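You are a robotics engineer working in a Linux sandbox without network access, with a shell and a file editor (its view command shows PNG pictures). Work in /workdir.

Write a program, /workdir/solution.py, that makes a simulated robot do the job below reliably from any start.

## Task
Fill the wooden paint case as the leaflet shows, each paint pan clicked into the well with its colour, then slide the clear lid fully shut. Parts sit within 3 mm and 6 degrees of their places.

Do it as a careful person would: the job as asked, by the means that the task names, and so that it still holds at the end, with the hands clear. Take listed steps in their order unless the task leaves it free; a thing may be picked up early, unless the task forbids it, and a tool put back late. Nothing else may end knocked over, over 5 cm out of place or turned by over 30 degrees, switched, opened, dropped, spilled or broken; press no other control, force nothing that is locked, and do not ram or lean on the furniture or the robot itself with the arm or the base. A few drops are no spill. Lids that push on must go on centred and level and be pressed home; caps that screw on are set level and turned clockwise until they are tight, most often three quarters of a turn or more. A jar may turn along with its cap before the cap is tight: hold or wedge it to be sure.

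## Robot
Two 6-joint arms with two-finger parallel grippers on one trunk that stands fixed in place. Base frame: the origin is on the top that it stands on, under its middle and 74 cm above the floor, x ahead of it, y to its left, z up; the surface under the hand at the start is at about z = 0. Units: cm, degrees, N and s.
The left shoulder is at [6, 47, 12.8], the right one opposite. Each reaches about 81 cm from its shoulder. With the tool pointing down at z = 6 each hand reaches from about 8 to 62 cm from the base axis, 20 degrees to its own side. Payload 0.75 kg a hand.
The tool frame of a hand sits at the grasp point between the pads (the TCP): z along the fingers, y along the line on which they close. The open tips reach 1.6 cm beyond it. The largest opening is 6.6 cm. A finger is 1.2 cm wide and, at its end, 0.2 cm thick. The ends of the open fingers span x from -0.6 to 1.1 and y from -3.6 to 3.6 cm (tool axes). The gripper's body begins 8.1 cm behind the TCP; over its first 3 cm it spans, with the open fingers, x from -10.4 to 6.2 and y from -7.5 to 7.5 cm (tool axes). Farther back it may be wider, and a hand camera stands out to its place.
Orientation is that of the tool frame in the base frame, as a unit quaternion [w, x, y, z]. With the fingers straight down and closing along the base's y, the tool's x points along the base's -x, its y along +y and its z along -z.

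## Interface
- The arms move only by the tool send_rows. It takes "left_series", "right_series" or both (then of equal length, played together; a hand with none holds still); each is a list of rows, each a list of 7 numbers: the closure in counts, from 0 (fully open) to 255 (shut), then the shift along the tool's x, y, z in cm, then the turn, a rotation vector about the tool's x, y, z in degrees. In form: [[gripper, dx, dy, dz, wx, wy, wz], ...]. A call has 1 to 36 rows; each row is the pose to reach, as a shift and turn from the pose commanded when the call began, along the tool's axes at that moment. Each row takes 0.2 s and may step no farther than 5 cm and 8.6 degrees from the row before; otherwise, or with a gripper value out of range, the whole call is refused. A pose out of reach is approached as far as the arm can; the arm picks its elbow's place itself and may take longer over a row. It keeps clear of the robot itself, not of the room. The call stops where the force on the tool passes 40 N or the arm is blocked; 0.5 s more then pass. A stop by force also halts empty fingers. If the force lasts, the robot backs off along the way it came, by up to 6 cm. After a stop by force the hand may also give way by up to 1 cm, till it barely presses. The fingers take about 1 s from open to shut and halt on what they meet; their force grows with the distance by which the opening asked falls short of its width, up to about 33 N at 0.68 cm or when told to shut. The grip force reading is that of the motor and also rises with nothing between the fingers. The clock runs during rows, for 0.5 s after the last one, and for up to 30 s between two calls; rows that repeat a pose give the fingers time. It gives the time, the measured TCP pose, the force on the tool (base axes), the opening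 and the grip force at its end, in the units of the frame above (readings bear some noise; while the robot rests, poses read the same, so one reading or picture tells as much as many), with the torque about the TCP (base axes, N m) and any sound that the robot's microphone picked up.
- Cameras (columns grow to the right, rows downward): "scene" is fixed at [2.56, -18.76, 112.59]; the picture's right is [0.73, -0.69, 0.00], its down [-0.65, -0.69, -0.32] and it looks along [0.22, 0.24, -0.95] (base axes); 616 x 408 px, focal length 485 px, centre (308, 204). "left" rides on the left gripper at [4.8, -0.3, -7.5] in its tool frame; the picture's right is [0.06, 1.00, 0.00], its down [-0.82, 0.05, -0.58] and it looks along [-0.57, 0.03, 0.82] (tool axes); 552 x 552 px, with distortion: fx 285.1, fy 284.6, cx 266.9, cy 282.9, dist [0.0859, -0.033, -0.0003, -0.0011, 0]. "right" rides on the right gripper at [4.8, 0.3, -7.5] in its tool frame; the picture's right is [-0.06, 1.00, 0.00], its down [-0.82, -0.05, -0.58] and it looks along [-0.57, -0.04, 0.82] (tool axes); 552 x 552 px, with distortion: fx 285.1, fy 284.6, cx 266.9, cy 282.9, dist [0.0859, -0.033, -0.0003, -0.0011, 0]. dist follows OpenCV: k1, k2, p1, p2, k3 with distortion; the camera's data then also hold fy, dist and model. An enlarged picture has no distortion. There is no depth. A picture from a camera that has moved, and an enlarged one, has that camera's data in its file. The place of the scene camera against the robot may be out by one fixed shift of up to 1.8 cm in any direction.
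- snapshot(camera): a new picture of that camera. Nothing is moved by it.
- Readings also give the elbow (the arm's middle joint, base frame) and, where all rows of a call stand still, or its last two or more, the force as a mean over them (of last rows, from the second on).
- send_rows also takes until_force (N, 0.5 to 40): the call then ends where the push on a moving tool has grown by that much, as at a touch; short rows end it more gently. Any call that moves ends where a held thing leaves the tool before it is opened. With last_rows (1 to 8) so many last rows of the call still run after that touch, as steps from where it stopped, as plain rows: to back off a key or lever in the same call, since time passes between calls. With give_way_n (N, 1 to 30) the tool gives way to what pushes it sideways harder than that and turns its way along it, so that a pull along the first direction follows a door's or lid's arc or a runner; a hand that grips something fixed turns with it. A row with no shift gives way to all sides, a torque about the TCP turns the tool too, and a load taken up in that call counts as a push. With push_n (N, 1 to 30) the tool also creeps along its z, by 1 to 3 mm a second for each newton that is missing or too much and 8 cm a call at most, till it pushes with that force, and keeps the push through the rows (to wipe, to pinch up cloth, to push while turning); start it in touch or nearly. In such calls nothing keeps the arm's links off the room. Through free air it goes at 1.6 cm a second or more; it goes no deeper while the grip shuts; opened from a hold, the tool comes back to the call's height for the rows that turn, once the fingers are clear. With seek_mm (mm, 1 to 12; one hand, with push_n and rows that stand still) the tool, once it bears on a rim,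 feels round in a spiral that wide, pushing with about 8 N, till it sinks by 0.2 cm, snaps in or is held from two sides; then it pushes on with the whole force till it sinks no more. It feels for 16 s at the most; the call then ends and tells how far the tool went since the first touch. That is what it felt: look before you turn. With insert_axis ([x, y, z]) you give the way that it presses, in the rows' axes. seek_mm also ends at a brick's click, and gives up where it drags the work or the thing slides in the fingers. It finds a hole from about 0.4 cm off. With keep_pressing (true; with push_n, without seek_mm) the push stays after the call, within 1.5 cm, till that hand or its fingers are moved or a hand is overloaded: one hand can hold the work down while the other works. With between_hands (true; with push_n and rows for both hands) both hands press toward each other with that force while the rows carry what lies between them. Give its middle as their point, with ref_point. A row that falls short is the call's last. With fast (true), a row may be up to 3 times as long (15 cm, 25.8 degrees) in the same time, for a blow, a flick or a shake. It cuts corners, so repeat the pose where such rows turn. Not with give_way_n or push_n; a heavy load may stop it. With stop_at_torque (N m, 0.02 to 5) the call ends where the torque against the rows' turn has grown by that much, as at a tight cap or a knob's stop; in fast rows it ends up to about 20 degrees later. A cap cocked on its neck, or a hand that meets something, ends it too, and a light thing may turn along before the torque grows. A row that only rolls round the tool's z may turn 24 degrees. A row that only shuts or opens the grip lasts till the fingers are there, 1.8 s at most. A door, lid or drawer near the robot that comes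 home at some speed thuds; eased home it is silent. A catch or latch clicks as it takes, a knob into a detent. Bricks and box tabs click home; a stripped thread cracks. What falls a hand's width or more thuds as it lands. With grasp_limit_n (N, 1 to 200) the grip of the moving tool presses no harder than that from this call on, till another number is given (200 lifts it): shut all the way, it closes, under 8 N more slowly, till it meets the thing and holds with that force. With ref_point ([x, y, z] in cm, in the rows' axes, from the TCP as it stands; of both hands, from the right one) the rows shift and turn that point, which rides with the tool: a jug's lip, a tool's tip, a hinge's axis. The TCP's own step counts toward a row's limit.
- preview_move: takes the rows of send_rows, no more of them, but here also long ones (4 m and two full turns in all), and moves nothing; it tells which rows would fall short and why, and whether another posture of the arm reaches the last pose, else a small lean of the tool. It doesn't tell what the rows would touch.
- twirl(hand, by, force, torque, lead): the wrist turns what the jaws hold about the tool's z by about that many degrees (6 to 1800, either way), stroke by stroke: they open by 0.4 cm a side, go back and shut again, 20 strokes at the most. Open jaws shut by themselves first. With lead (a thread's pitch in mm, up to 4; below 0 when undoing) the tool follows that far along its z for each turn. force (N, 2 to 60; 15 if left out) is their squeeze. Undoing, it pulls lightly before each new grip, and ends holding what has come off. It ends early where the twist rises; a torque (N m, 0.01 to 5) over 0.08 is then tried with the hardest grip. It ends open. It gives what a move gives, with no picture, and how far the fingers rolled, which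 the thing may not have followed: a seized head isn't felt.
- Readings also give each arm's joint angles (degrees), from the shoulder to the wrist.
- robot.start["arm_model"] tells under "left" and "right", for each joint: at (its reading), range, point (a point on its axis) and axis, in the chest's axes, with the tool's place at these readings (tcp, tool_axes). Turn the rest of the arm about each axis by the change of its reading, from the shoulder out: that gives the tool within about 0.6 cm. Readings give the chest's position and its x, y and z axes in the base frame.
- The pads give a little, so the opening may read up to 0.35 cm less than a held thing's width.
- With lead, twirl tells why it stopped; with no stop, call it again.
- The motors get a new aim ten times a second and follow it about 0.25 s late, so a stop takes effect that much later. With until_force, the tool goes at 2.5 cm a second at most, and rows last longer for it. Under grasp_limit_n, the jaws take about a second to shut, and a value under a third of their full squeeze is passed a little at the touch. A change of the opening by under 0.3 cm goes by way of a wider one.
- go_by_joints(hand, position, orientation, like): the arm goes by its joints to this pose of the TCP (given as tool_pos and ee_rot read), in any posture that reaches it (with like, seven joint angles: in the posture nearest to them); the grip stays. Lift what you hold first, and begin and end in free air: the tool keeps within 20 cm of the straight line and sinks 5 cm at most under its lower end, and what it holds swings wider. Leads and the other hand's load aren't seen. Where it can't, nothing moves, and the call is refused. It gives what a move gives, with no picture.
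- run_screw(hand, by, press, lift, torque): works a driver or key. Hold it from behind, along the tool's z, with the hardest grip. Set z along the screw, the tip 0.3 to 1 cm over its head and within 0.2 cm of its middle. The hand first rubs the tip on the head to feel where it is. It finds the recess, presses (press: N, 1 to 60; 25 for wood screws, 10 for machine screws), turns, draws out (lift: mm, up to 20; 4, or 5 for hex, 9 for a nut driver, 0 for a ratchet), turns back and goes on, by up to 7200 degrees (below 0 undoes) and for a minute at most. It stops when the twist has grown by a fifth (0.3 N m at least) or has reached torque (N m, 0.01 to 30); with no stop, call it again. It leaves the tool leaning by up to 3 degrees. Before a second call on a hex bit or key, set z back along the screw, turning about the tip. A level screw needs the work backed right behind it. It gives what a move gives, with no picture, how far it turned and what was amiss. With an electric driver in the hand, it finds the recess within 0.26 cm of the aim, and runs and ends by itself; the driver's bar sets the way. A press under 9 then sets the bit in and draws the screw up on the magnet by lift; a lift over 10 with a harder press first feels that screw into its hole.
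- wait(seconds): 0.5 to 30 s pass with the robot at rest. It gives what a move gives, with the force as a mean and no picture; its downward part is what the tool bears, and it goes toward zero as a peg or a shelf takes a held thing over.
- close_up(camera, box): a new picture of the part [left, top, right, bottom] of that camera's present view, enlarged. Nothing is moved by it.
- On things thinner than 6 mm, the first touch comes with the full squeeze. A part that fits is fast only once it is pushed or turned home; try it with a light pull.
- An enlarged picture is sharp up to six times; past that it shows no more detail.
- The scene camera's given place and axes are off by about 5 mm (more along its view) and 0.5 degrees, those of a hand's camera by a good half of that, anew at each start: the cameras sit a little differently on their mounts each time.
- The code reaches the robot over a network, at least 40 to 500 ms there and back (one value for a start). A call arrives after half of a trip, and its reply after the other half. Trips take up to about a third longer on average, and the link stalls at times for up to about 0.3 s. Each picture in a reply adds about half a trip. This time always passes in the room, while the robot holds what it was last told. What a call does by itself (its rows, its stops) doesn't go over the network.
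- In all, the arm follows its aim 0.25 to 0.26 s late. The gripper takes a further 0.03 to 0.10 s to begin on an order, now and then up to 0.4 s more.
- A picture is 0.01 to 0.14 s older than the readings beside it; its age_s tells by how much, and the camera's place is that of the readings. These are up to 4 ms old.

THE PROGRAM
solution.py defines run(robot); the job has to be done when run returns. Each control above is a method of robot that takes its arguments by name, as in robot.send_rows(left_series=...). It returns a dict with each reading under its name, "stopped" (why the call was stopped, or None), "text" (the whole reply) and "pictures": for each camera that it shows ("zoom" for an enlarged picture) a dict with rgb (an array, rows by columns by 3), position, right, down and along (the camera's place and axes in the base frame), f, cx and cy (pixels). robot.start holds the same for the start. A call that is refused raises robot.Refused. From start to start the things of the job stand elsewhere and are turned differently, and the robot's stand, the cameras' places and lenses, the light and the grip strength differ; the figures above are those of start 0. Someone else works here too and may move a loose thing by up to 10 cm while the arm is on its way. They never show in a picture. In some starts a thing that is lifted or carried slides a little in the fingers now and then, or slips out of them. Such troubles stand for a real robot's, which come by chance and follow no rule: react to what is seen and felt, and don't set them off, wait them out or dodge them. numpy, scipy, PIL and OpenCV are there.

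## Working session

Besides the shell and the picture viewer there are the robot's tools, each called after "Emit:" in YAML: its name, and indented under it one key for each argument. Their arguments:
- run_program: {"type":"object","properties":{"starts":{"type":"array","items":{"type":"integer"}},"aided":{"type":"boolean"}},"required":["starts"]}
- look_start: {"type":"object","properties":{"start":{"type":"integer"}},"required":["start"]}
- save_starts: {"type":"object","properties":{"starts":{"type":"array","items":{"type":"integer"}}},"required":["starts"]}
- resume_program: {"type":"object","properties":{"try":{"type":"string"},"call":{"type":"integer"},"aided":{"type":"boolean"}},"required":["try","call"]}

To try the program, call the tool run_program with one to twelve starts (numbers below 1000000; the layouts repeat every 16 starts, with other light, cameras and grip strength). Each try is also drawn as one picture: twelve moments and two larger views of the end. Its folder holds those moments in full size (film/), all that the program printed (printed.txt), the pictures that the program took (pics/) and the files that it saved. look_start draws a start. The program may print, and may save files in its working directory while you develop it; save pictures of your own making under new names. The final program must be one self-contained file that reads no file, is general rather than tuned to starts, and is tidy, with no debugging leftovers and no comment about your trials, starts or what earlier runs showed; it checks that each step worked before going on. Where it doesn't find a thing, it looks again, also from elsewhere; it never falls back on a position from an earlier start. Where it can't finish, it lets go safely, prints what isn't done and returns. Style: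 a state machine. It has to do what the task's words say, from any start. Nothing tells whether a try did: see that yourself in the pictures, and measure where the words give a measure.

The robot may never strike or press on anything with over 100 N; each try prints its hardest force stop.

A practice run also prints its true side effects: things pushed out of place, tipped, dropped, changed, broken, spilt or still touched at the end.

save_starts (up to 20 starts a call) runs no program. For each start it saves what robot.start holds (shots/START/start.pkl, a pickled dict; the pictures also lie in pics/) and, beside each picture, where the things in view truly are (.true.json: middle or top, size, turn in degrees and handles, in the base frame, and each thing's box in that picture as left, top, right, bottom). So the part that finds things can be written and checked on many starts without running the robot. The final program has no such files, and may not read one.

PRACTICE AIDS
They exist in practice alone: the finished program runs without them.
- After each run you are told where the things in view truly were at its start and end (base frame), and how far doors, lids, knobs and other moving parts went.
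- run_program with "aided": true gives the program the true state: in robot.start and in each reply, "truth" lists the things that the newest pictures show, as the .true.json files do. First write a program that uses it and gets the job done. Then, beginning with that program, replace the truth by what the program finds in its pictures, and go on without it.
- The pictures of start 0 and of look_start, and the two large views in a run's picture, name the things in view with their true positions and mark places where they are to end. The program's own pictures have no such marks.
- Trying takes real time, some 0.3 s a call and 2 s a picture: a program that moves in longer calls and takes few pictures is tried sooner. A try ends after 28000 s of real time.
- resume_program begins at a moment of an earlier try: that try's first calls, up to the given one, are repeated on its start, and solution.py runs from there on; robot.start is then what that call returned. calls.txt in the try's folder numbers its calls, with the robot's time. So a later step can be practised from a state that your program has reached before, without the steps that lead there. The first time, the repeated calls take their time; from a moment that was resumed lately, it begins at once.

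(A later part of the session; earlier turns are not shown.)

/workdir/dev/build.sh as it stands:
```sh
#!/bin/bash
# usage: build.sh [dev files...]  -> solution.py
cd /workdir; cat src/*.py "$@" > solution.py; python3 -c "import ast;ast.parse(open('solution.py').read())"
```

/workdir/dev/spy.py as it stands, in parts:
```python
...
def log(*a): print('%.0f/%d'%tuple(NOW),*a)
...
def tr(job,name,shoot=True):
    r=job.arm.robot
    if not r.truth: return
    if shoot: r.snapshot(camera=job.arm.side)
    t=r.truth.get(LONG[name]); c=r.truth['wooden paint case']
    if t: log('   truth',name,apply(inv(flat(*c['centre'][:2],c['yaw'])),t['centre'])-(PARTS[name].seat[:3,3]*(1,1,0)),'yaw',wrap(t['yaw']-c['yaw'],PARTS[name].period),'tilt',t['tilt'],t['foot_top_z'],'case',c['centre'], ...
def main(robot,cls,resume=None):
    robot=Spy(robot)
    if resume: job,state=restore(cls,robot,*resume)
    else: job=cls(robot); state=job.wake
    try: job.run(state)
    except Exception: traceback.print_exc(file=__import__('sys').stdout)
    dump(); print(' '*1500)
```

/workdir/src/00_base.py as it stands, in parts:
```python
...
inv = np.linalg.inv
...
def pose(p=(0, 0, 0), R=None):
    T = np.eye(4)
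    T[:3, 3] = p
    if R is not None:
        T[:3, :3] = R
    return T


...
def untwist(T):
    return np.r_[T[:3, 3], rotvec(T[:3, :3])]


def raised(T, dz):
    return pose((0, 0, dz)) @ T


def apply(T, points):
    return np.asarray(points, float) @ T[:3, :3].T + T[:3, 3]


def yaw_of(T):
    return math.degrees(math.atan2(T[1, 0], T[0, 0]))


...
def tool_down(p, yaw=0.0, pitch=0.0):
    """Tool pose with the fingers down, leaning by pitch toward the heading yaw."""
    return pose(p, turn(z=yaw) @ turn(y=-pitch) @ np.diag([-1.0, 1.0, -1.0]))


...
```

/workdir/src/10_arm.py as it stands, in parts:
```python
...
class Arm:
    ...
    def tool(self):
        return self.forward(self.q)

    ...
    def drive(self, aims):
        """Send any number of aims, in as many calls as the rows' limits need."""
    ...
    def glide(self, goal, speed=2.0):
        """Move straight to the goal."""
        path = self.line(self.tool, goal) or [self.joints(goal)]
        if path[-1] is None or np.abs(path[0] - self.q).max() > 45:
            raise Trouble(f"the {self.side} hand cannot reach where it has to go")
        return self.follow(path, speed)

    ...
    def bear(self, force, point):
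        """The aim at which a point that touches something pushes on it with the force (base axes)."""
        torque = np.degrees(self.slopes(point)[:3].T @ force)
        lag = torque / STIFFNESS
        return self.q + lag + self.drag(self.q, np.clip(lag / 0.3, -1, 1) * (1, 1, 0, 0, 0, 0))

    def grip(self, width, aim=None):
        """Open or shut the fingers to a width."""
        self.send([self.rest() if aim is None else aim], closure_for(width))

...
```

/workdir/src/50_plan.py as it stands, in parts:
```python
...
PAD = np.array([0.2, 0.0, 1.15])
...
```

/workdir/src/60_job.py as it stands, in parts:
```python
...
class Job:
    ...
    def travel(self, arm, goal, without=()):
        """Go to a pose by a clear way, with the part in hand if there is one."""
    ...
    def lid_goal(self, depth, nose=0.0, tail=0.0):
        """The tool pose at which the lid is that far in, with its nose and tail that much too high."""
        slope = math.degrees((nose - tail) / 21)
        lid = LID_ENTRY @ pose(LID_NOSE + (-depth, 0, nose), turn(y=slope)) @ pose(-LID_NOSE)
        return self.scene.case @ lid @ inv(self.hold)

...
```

View /workdir/tmp/a.png

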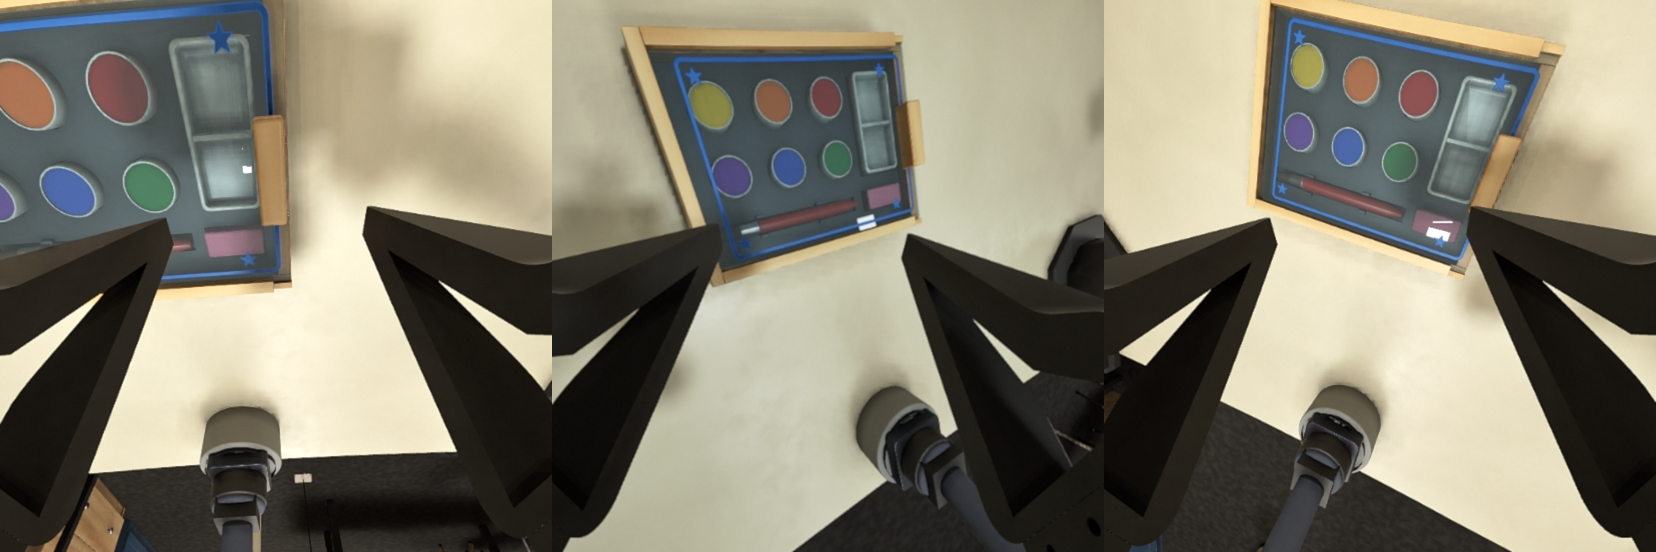

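```bash
cd /workdir; cat > dev/ex4.py <<'E'
class Ex(Job):
    def shut_lid(self):
        arm=self.arm; h=self.helper; case=self.scene.case; arm.grip(2.3)
        G=tool_down(apply(case,(-12.9,0,3.0)),yaw_of(case))
        self.travel(h,raised(G,6)); h.glide(G,1.0); h.glide(pose(case[:3,0]*0.45)@G,0.5); tr(self,'lid')
        for d in (19,21.4,22.2,23.0,23.6,24.2,24.8,25.4):
            arm.glide(raised(self.lid_goal(d),0.3),1.0); log('d',d,arm.q-arm.aim,untwist(inv(self.scene.case)@arm.tool@self.hold)[:3]); tr(self,'lid')
            if d>23: h.drive([h.bear(case[:3,0]*(d-22)*4,PAD)])
        return None
def run(robot): main(robot,Ex,('012_start4',362))
E
dev/build.sh dev/spy.py dev/ex4.py
```

```text
(no output)
```

Emit:
resume_program:
  try: "runs/012_start4"
  call: 362
  aided: true

```text
start 4: the program ran to its end; ended at 455 s after 25 calls; force stops 1, the hardest at 40 N; side effects: pc lid is still touched; pc case is still touched; picture: runs/014_start4/film.png
truly, at the start (base frame, cm): wooden paint case middle [34.0, 4.0, 2.2], turned -90.0 degrees; mixing palette middle [19.7, -28.6, 0.8], turned -32.0 degrees; paint brush middle [38.6, -13.4, 0.6], turned -165.0 degrees; eraser middle [25.1, -12.7, 0.8], turned 171.0 degrees; clear sliding lid middle [38.3, -38.9, 1.1], turned 113.0 degrees; yellow paint pan middle [22.0, 20.3, 0.8], turned -151.0 degrees; orange paint pan middle [30.6, 29.0, 0.8], turned 108.0 degrees; red paint pan middle [21.9, -3.7, 0.8], turned -70.0 degrees; purple paint pan middle [17.7, 4.7, 0.8], turned -128.0 degrees; blue paint pan middle [41.9, 26.1, 0.8], turned 13.0 degrees; green paint pan middle [34.3, 21.9, 0.8], turned -78.0 degrees; leaflet middle [61.1, 4.0, 13.3], turned -90.0 degrees
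truly, at the end (base frame, cm): wooden paint case middle [35.6, 3.9, 2.4], turned -84.0 degrees; mixing palette middle [38.3, -3.5, 2.7], turned 96.0 degrees; paint brush middle [30.4, 6.1, 2.8], turned -84.0 degrees; eraser middle [31.5, -4.0, 2.8], turned -84.0 degrees; clear sliding lid middle [35.8, 3.5, 4.7], turned -84.0 degrees; yellow paint pan middle [39.2, 11.7, 2.5], turned -168.0 degrees; orange paint pan middle [39.7, 6.7, 2.6], turned 149.0 degrees; red paint pan middle [40.3, 1.7, 2.6], turned -70.0 degrees; purple paint pan middle [34.2, 11.1, 2.6], turned -123.0 degrees; blue paint pan middle [34.8, 6.2, 2.7], turned -13.0 degrees; green paint pan middle [35.3, 1.2, 2.7], turned -81.0 degrees; leaflet middle [61.1, 4.0, 13.3], turned -90.0 degrees
445/374 d 23.0 [-1.06  0.07  1.53 -0.32  0.79  0.08] [0.07 0.68 3.31]
445/375    truth lid [-0.    0.11  4.5 ] yaw 0.0 tilt 0 [3.4, 5.5] case [34.0, 4.0, 2.2] -91.0 0
446/376 d 23.6 [-1.55  0.27  1.42 -0.66  1.41 -0.07] [-0.13  1.04  3.11]
446/377    truth lid [-0.1  0.   4.5] yaw 0.0 tilt 0 [3.4, 5.5] case [34.2, 4.1, 2.2] -90.0 0
449/379 d 24.2 [-2.08  0.22  1.61 -0.71  2.14  0.16] [-0.16  1.42  2.95]
449/380    truth lid [-0.1  0.   4.5] yaw 0.0 tilt 0 [3.4, 5.5] case [34.3, 4.1, 2.2] -90.0 0
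452/382    >> ['stopped in row 4 (right hand): the force on the tool passed its limit at 40 N (the readings are from after the stop); the commanded pose is now the measured one']
452/382 d 24.8 [0. 0. 0. 0. 0. 0.] [0.02 2.28 2.77]
452/383    truth lid [-0.1   0.09  4.4 ] yaw 0.0 tilt 0 [3.4, 5.5] case [34.6, 3.8, 2.2] -88.0 0
454/385 d 25.4 [-4.63 -0.15  1.5  -1.61  1.75 -0.45] [-0.06  4.12  3.42]
454/386    truth lid [-0.09  0.06  4.7 ] yaw 0.0 tilt 1 [3.4, 6.1] case [35.5, 4.0, 2.4] -84.0 1
```

```bash
cd /workdir; grep -v "^ *$" runs/014_start4/printed.txt | cut -c1-220 | head -30
```

```text
0/362 STATE shut_lid lid
438/367    truth lid [13.8   0.05  4.4 ] yaw 0.0 tilt 1 [3.2, 5.6] case [34.0, 3.9, 2.2] -91.0 0
441/368 d 19 [-0.31  0.26  0.8   0.31 -0.11 -0.34] [2.97 0.12 3.73]
441/369    truth lid [2.7  0.06 4.5 ] yaw 0.0 tilt 0 [3.4, 5.5] case [34.0, 3.9, 2.2] -91.0 0
443/370 d 21.4 [-0.29  0.22  0.92  0.2  -0.09 -0.36] [0.64 0.1  3.7 ]
443/371    truth lid [0.4  0.02 4.5 ] yaw 0.0 tilt 0 [3.4, 5.5] case [34.0, 3.9, 2.2] -91.0 0
444/372 d 22.2 [-0.61  0.16  0.97  0.23  0.35 -0.38] [0.15 0.27 3.68]
444/373    truth lid [-0.1   0.01  4.5 ] yaw 0.0 tilt 0 [3.4, 5.5] case [34.0, 3.9, 2.2] -91.0 0
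445/374 d 23.0 [-1.06  0.07  1.53 -0.32  0.79  0.08] [0.07 0.68 3.31]
445/375    truth lid [-0.    0.11  4.5 ] yaw 0.0 tilt 0 [3.4, 5.5] case [34.0, 4.0, 2.2] -91.0 0
446/376 d 23.6 [-1.55  0.27  1.42 -0.66  1.41 -0.07] [-0.13  1.04  3.11]
446/377    truth lid [-0.1  0.   4.5] yaw 0.0 tilt 0 [3.4, 5.5] case [34.2, 4.1, 2.2] -90.0 0
449/379 d 24.2 [-2.08  0.22  1.61 -0.71  2.14  0.16] [-0.16  1.42  2.95]
449/380    truth lid [-0.1  0.   4.5] yaw 0.0 tilt 0 [3.4, 5.5] case [34.3, 4.1, 2.2] -90.0 0
452/382    >> ['stopped in row 4 (right hand): the force on the tool passed its limit at 40 N (the readings are from after the stop); the commanded pose is now the measured one']
452/382 d 24.8 [0. 0. 0. 0. 0. 0.] [0.02 2.28 2.77]
452/383    truth lid [-0.1   0.09  4.4 ] yaw 0.0 tilt 0 [3.4, 5.5] case [34.6, 3.8, 2.2] -88.0 0
454/385 d 25.4 [-4.63 -0.15  1.5  -1.61  1.75 -0.45] [-0.06  4.12  3.42]
454/386    truth lid [-0.09  0.06  4.7 ] yaw 0.0 tilt 1 [3.4, 6.1] case [35.5, 4.0, 2.4] -84.0 1
```

```bash
cd /workdir; ls; ls src dev runs; wc -l src/*.py dev/*.py; cat dev/build.sh
```

```text
dev
pics
runs
shots
solution.py
src
start0
tmp
dev:
build.sh
ex0.py
ex1.py
ex2.py
ex3.py
ex4.py
fitarm.py
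fitcase.py
lib.py
mont.py
spy.py
t1.py
t_cal.py
t_cal2.py
t_cal3.py
t_case.py
t_f.py
t_find.py
t_fing.py
t_geo.py
t_geo2.py
t_leaf.py
t_leaf2.py
t_pal.py
t_parts.py
t_plan.py
t_pole.py
util.py

runs:
002_start0
003_start7
004_start7
005_start7
006_start12
007_start12
008_start10
008_start4
008_start9
009_start4
010_start4
011_start4
012_start4
013_start4
014_start4

src:
00_base.py
10_arm.py
20_view.py
30_shapes.py
40_find.py
50_plan.py
60_job.py
   146 src/00_base.py
   307 src/10_arm.py
   266 src/20_view.py
   125 src/30_shapes.py
   141 src/40_find.py
   189 src/50_plan.py
   406 src/60_job.py
    64 dev/ex0.py
    45 dev/ex1.py
    34 dev/ex2.py
    50 dev/ex3.py
    10 dev/ex4.py
    14 dev/fitarm.py
   108 dev/fitcase.py
    51 dev/lib.py
    16 dev/mont.py
    68 dev/spy.py
    11 dev/t1.py
    40 dev/t_cal.py
     9 dev/t_cal2.py
    24 dev/t_cal3.py
    26 dev/t_case.py
    15 dev/t_f.py
    22 dev/t_find.py
    10 dev/t_fing.py
    26 dev/t_geo.py
    17 dev/t_geo2.py
    10 dev/t_leaf.py
    17 dev/t_leaf2.py
    14 dev/t_pal.py
     7 dev/t_parts.py
    32 dev/t_plan.py
    12 dev/t_pole.py
    30 dev/util.py
  2362 total
#!/bin/bash
# usage: build.sh [dev files...]  -> solution.py
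cd /workdir; cat src/*.py "$@" > solution.py; python3 -c "import ast;ast.parse(open('solution.py').read())"
```

```bash
cd /workdir; cat src/00_base.py src/10_arm.py
```

```text
"""Fill the paint case as its leaflet shows and slide the lid shut.

Both arms first calibrate themselves by looking at the case, whose shape is known.  Every part is
then located, in the hand and in the case, by fitting its edges to the pictures of a hand camera.
Units are cm, degrees, N and s; a pose is a 4 x 4 matrix.
"""
import copy
import itertools
import math
from collections import Counter, namedtuple

import cv2
import numpy as np
from scipy.optimize import least_squares
from scipy.spatial import ConvexHull
from scipy.spatial.transform import Rotation


class Trouble(Exception):
    """A step did not work; the state machine decides how to go on."""


# ---------------------------------------------------------------------------------------------
# Poses and solids
# ---------------------------------------------------------------------------------------------

inv = np.linalg.inv
norm = np.linalg.norm
UP = np.array([0.0, 0.0, 1.0])


def turn(x=0.0, y=0.0, z=0.0):
    """Rotation matrix of a rotation vector."""
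    return cv2.Rodrigues(np.radians([x, y, z]))[0]


def rotvec(R):
    return np.degrees(Rotation.from_matrix(R).as_rotvec())


def pose(p=(0, 0, 0), R=None):
    T = np.eye(4)
    T[:3, 3] = p
    if R is not None:
        T[:3, :3] = R
    return T


def flat(x, y, yaw=0.0, z=0.0):
    """Pose of something that lies level."""
    return pose((x, y, z), turn(z=yaw))


def blend(A, B, share):
    return A @ twist(untwist(inv(A) @ B) * share)


def twist(v):
    """Pose from a shift and a rotation vector."""
    return pose(v[:3], turn(*v[3:]))


def untwist(T):
    return np.r_[T[:3, 3], rotvec(T[:3, :3])]


def raised(T, dz):
    return pose((0, 0, dz)) @ T


def apply(T, points):
    return np.asarray(points, float) @ T[:3, :3].T + T[:3, 3]


def yaw_of(T):
    return math.degrees(math.atan2(T[1, 0], T[0, 0]))


def tilt_of(T):
    return math.degrees(math.acos(np.clip(T[2, 2], -1, 1)))


def levelled(T, z=0.0):
    return flat(T[0, 3], T[1, 3], yaw_of(T), z)


def wrap(angle, period=360.0):
    return (angle + period / 2) % period - period / 2


def apart(A, B):
    """Horizontal distance between two poses."""
    return norm(A[:2, 3] - B[:2, 3])


def tool_down(p, yaw=0.0, pitch=0.0):
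    """Tool pose with the fingers down, leaning by pitch toward the heading yaw."""
    return pose(p, turn(z=yaw) @ turn(y=-pitch) @ np.diag([-1.0, 1.0, -1.0]))


def corners(xs, ys, zs):
    return np.array(list(itertools.product(xs, ys, zs)), float)


def ring(radius, z, n=32, centre=(0.0, 0.0)):
    a = np.arange(n) * 2 * np.pi / n
    return np.c_[centre[0] + radius * np.cos(a), centre[1] + radius * np.sin(a), np.full(n, z)]


class Solid:
    """A convex body, kept as its faces' planes."""

    def __init__(self, points, planes=None):
        self.points = np.asarray(points, float)
        if planes is None:
            planes = np.unique(ConvexHull(self.points).equations.round(6), axis=0)
        self.planes = planes

    def at(self, T):
        return Solid(apply(T, self.points), self.planes @ inv(T))

    def grown(self, margin):
        return Solid(self.points, self.planes - (0, 0, 0, margin))

    def distance(self, points):
        """Distance of the points from the body (a lower bound; negative inside)."""
        return (points @ self.planes[:, :3].T + self.planes[:, 3]).max(axis=-1)

    def hides(self, points, eye, margin):
        """Which points the body, grown by margin, hides from the eye."""
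        start = points @ self.planes[:, :3].T + self.planes[:, 3] - margin
        end = self.planes[:, :3] @ eye + self.planes[:, 3] - margin
        cross = start / (start - end + 1e-12)
        enter = np.where(start > 0, cross, 0).max(axis=1)
        leave = np.where(end > 0, cross, 1).min(axis=1)
        return ~((start > 0) & (end > 0)).any(axis=1) & (enter < leave)


def box(xs, ys, zs):
    return Solid(corners(xs, ys, zs))


def post(radius, bottom, top):
    return Solid(np.r_[ring(radius, bottom, 12), ring(radius, top, 12)])


# ---------------------------------------------------------------------------------------------
# Arms
# ---------------------------------------------------------------------------------------------

UPPER_ARM, FOREARM, HAND, ELBOW_KINK = 30.594, 30.0, 19.97, 11.31
LINK_TO_TOOL = np.array([[0.0, 0.0, 1.0], [0.0, 1.0, 0.0], [-1.0, 0.0, 0.0]])
JOINT_MIN = np.array([-165, -98, 33, -110, 15, -165])
JOINT_MAX = np.array([165, 64, 173, 110, 120, 165])
WIDEST = 6.6
FINGERTIP = 1.6
STIFFNESS = np.array([75.0, 460.0, 395.0, 18.0, 65.0, 18.0])  # N cm for each degree of lag

# Calibration: joint offsets, camera on its mount, shift of the base, sag under the arm's weight.
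CAL_SIGMA = np.r_[[0.8] * 3, [3.0] * 3, [0.3] * 3, [0.3] * 3, 0.6, 0.3, 0.3, [0.3] * 3]


def closure_for(width):
    return int(round(255 * np.clip(1 - width / WIDEST, 0, 1)))


def finger_solids(width):
    """The two fingers in the tool frame: a wedge and a knuckle each."""
    solids = []
    for s in (1, -1):
        y = s * width / 2
        wedge = np.r_[corners((-0.15, 0.9), (y, y + s * 0.2), (FINGERTIP,)),
                      corners((-1.3, 2.9), (y, y + s * 2.2), (-5.0,))]
        solids += [Solid(wedge), box((-3.5, 3.55), (y, y + s * 2.3), (-8.1, -5.3))]
    return solids


def hand_points(width):
    """Points on the skin of the hand, in the tool frame."""
    points = []
    for h in (0, 0.5, 1, 1.6, 2.3, 3.2, 4.5, 6.6, 8.5):
        ys = np.array([width / 2, width / 2 + min(0.2 + 0.3 * h, 2.3)])
        points.append(corners((-0.6 - 0.2 * h, 0.2, 0.9 + 0.33 * h), np.r_[ys, -ys], (FINGERTIP - h,)))
    points.append(corners(np.linspace(-4, 6.2, 4), np.linspace(-7.5, 7.5, 6), (-8.1, -11.1)))
    points.append(corners((-7, -10.4), (-4, 0, 4), (-8.1, -11.1)))
    points.append(corners((-13.5, -9, -4, 4), (-4, 0, 4), (-11.5, -15, -19)))
    return np.concatenate(points)


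HAND_BLOCK = Solid(hand_points(WIDEST))


class Arm:
    """One arm: its calibrated kinematics, its hand camera and moves that allow for friction."""

    def __init__(self, robot, side):
        self.robot, self.side = robot, side
        self.sign = 1 if side == "left" else -1
        self.shoulder = np.add(robot.start["chest position"],
                               robot.start["arm_model"][side]["point"][1])
        self.cal = np.zeros(len(CAL_SIGMA))
        self.balance = np.ones(3)
        self.closure = 0
        self.heard = []
        self.read(robot.start)
        self.mount = inv(self.nominal(self.q)) @ camera_pose(robot.start["pictures"][side])
        self.aim = self.q.copy()
        self.last_view = View(self, robot.start["pictures"][side])

    # Kinematics.  Joint vectors are in terms of the readings; poses are true ones.

    def links(self, q):
        waist = turn(z=q[0])
        elbow = self.shoulder + waist @ turn(y=q[1] + ELBOW_KINK)[:, 2] * UPPER_ARM
        forearm = waist @ turn(y=q[1] + q[2] - 90)
        wrist = elbow + forearm[:, 0] * FOREARM
        R = forearm @ turn(x=q[3]) @ turn(y=q[4]) @ turn(x=q[5]) @ LINK_TO_TOOL
        return elbow, wrist, pose(wrist + HAND * R[:, 2], R)

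    def nominal(self, q):
        return self.links(q)[2]

    def nominal_joints(self, T):
        w = T[:3, 3] - HAND * T[:3, 2] - self.shoulder
        r, d = math.hypot(w[0], w[1]), norm(w)
        if not 3 < d < UPPER_ARM + FOREARM:
            return None
        waist = math.degrees(math.atan2(w[1], w[0]))
        inner = math.acos((UPPER_ARM ** 2 + FOREARM ** 2 - d * d) / (2 * UPPER_ARM * FOREARM))
        rise = math.acos((UPPER_ARM ** 2 + d * d - FOREARM ** 2) / (2 * UPPER_ARM * d))
        elbow = 180 + ELBOW_KINK - math.degrees(inner)
        shoulder = 90 - ELBOW_KINK - math.degrees(math.atan2(w[2], r) + rise)
        M = (turn(z=waist) @ turn(y=shoulder + elbow - 90)).T @ T[:3, :3] @ LINK_TO_TOOL.T
        wrist = math.atan2(M[1, 0], -M[2, 0]), math.acos(np.clip(M[0, 0], -1, 1)), \
            math.atan2(M[0, 1], M[0, 2])
        return np.r_[waist, shoulder, elbow, np.degrees(wrist)]

    @staticmethod
    def levers(q):
        """How much of the arm's weight bears on shoulder, elbow and wrist (0 to 1)."""
        wrist = math.cos(math.radians(q[1] + q[2] + q[4] - 90))
        elbow = 0.8 * math.cos(math.radians(q[1] + q[2] - 90)) + 0.2 * wrist
        shoulder = 0.55 * math.sin(math.radians(q[1] + ELBOW_KINK)) + 0.45 * elbow
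        return np.array([shoulder, elbow, wrist])

    def offsets(self, q, cal):
        offsets = cal[:6].copy()
        offsets[[1, 2, 4]] += cal[15:18] * self.levers(q)
        return offsets

    def forward(self, q, cal=None):
        cal = self.cal if cal is None else cal
        return pose(cal[12:15]) @ self.nominal(q + self.offsets(q, cal))

    def camera(self, q, cal=None):
        cal = self.cal if cal is None else cal
        return self.forward(q, cal) @ self.mount @ twist(cal[6:12])

    def joints(self, T):
        """Joints that put the tool at T, or None if it is out of reach."""
        q = self.nominal_joints(pose(-self.cal[12:15]) @ T)
        if q is None:
            return None
        q = q - self.offsets(q - self.cal[:6], self.cal)
        return q if np.all((q >= JOINT_MIN) & (q <= JOINT_MAX)) else None

    @property
    def tool(self):
        return self.forward(self.q)

    def heading(self, p):
        """Direction of a point as seen from the shoulder."""
        return math.degrees(math.atan2(p[1] - self.shoulder[1], p[0] - self.shoulder[0]))

    def skin(self, q, hand):
        """Points on the hand and the forearm."""
        elbow, wrist, T = self.links(q + self.cal[:6])
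        forearm = np.linspace(wrist, elbow, 6)[:, None] + corners((-3, 3), (-3, 3), (-3,))
        return np.r_[apply(T, hand), forearm.reshape(-1, 3)] + self.cal[12:15]

    # Motion

    def read(self, reply):
        w, x, y, z = reply[self.side + "_ee_rot"]
        T = pose(reply[self.side + "_tool_pos"], Rotation.from_quat([x, y, z, w]).as_matrix())
        self.q = self.nominal_joints(T)
        self.width = reply[self.side + "_width"]

    def sync(self):
        """Command the present pose outright, so that the commanded pose is known."""
        T = self.nominal(self.rest())
        x, y, z, w = Rotation.from_matrix(T[:3, :3]).as_quat().tolist()
        try:
            self.read(self.robot.go_by_joints(hand=self.side, position=T[:3, 3].tolist(),
                                              orientation=[w, x, y, z]))
            self.aim = self.nominal_joints(T)
        except self.robot.Refused:
            self.aim = self.q.copy()

    def drag(self, q, way):
        """How far the aim has to lead the joints for them to move the given way (+1, 0, -1)."""
        load = max(self.levers(q)[0], 0.1)
        sag = np.array([0, 1.4 * load + 0.07, 0.4, 0, 0.05, 0])
        friction = np.array([0.08, 0.35 + 0.55 * load, 0.35, 0.12, 0.1, 0.15])
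        return way * friction - sag

    def send(self, aims, closure=None):
        """Send one row for each aim, then one for a new closure.  Tells whether all of them ran."""
        back = inv(self.nominal(self.aim))
        rows = [[self.closure, *untwist(back @ self.nominal(a)).tolist()] for a in aims]
        if closure is not None:
            self.closure = closure
            rows.append([closure, *rows[-1][1:]])
        reply = self.robot.send_rows(**{self.side + "_series": rows})
        self.read(reply)
        self.heard += [line for line in reply["text"].splitlines() if line.startswith("heard")]
        if reply["stopped"] or "out of reach" in reply["text"]:
            self.aim = self.q.copy()
            return False
        self.aim = np.array(aims[-1])
        return True

    def drive(self, aims):
        """Send any number of aims, in as many calls as the rows' limits need."""
        chain, last = [], self.aim
        for aim in aims:
            step = untwist(inv(self.nominal(last)) @ self.nominal(aim))
            n = math.ceil(max(norm(step[:3]) / 4.5, norm(step[3:]) / 7.5, 0.01))
            chain += list(np.linspace(last, aim, n + 1)[1:])
            last = aim
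        while chain:
            back = inv(self.nominal(self.aim))
            n = 1
            while n < min(36, len(chain)) and norm(untwist(back @ self.nominal(chain[n]))[3:]) < 140:
                n += 1
            if not self.send(chain[:n]):
                return False
            chain = chain[n:]
        return True

    def follow(self, path, speed=3.2):
        """Move along a path of joint vectors, at speed cm a row."""
        path = np.array([self.q, *path])
        poses = [self.nominal(q) for q in path]
        steps = [untwist(inv(a) @ b) for a, b in zip(poses, poses[1:])]
        clock = np.cumsum([0] + [max(norm(s[:3]) / speed, norm(s[3:]) / min(2.2 * speed, 6.5), 1e-6)
                                 for s in steps])
        rows = math.ceil(clock[-1]) + 1
        ticks = np.cumsum([0.5] + [1.0] * (rows - 2) + [0.5])
        way, last, aims = np.zeros(6), self.q, []
        for t in ticks / ticks[-1] * clock[-1]:
            q = np.array([np.interp(t, clock, column) for column in path.T])
            way = np.where(np.abs(q - last) > 0.02, np.sign(q - last), way)
            aims.append(q + self.drag(q, way))
            last = q
        return self.drive(aims)

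    def line(self, start, end):
        """Joint path for a straight move between two poses, or None if it is out of reach."""
        step = untwist(inv(start) @ end)
        n = math.ceil(max(norm(step[:3]), norm(step[3:]) / 4, 1))
        path = [self.joints(start @ twist(step * k / n)) for k in range(1, n + 1)]
        if any(q is None for q in path) or np.abs(np.diff(path, axis=0)).max(initial=0) > 45:
            return None
        return path

    def glide(self, goal, speed=2.0):
        """Move straight to the goal."""
        path = self.line(self.tool, goal) or [self.joints(goal)]
        if path[-1] is None or np.abs(path[0] - self.q).max() > 45:
            raise Trouble(f"the {self.side} hand cannot reach where it has to go")
        return self.follow(path, speed)

    def rest(self):
        """The aim at which no joint creeps."""
        return self.q + self.drag(self.q, 0)

    def slopes(self, point):
        """How a point that rides with the tool shifts, and the tool turns, for a degree of each joint."""
        T = self.tool
        moved = [self.forward(self.q + d) for d in 0.1 * np.eye(6)]
        return np.array([np.r_[apply(M, point) - apply(T, point), rotvec(M[:3, :3] @ T[:3, :3].T)]
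                         for M in moved]).T / 0.1

    def miss(self, goal, point):
        """How far such a point, and the tool's turn, are from where they would be at the goal."""
        T = self.tool
        return np.r_[apply(T, point) - apply(goal, point), rotvec(T[:3, :3] @ goal[:3, :3].T)]

    def led(self, change):
        """The aim at which the joints make a small change and the others stay."""
        way = np.sign(change)
        lead = way * np.maximum(way * (self.aim - self.q), way * self.drag(self.q, 0.7 * way))
        return np.where(np.abs(change) > 0.02, self.q + change + lead, self.rest())

    def settle(self, goal, point, tolerance, tries=6):
        """Bring a point that rides with the tool to where it is when the tool is at goal.

        tolerance holds the shifts and turns allowed, in base axes.  The large joints stick and
        slip, so the wrist does as much as it can.  Tells whether the tolerance was met.
        """
        for _ in range(tries):
            error = self.miss(goal, point) / tolerance
            if np.abs(error).max() < 1:
                break
            slopes = self.slopes(point) / np.array(tolerance)[:, None]
            for joints in ([4], [3], [5], [3, 4], [3, 4, 5], [1, 3, 4, 5], [0, 1, 3, 4, 5], list(range(6))):
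                change = np.zeros(6)
                change[joints] = np.linalg.lstsq(slopes[:, joints], -error, rcond=1e-3)[0]
                if np.abs(error + slopes @ change).max() < 0.7:
                    break
            if not self.drive([self.led(change)]):
                break
        return np.abs(self.miss(goal, point) / tolerance).max() < 1

    def load(self):
        """The downward force that the shoulder's lag stands for."""
        lag = (self.aim - self.q - self.drag(self.q, 1))[1]
        return lag * STIFFNESS[1] / norm(self.tool[:2, 3] - self.shoulder[:2])

    def lower(self, goal, point, force=6.0, step=0.3):
        """Go down to the goal in small steps by the shoulder, while the wrist steers the point.

        Ends early where the tool bears on something.  Gives the height that is left.
        """
        weights, joints = 1 / np.array([0.05, 0.05, 0.05, 2.0, 2.0, 0.7]), [0, 1, 3, 4, 5]
        for _ in range(10):
            error = self.miss(goal, point)
            log('   lower', error, round(self.load(), 1))  #dev
            if error[2] < 0.1 or self.load() > force:
                break
            error[2] = min(error[2], step)
            change = np.zeros(6)
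            slopes = self.slopes(point)[:, joints] * weights[:, None]
            change[joints] = np.linalg.lstsq(slopes, -error * weights, rcond=1e-3)[0]
            if not self.drive([self.led(change)]):
                break
        return self.miss(goal, point)[2]

    def bear(self, force, point):
        """The aim at which a point that touches something pushes on it with the force (base axes)."""
        torque = np.degrees(self.slopes(point)[:3].T @ force)
        lag = torque / STIFFNESS
        return self.q + lag + self.drag(self.q, np.clip(lag / 0.3, -1, 1) * (1, 1, 0, 0, 0, 0))

    def grip(self, width, aim=None):
        """Open or shut the fingers to a width."""
        self.send([self.rest() if aim is None else aim], closure_for(width))

    def look(self):
        picture = self.robot.snapshot(camera=self.side)["pictures"][self.side]
        self.last_view = View(self, picture)
        return self.last_view
```

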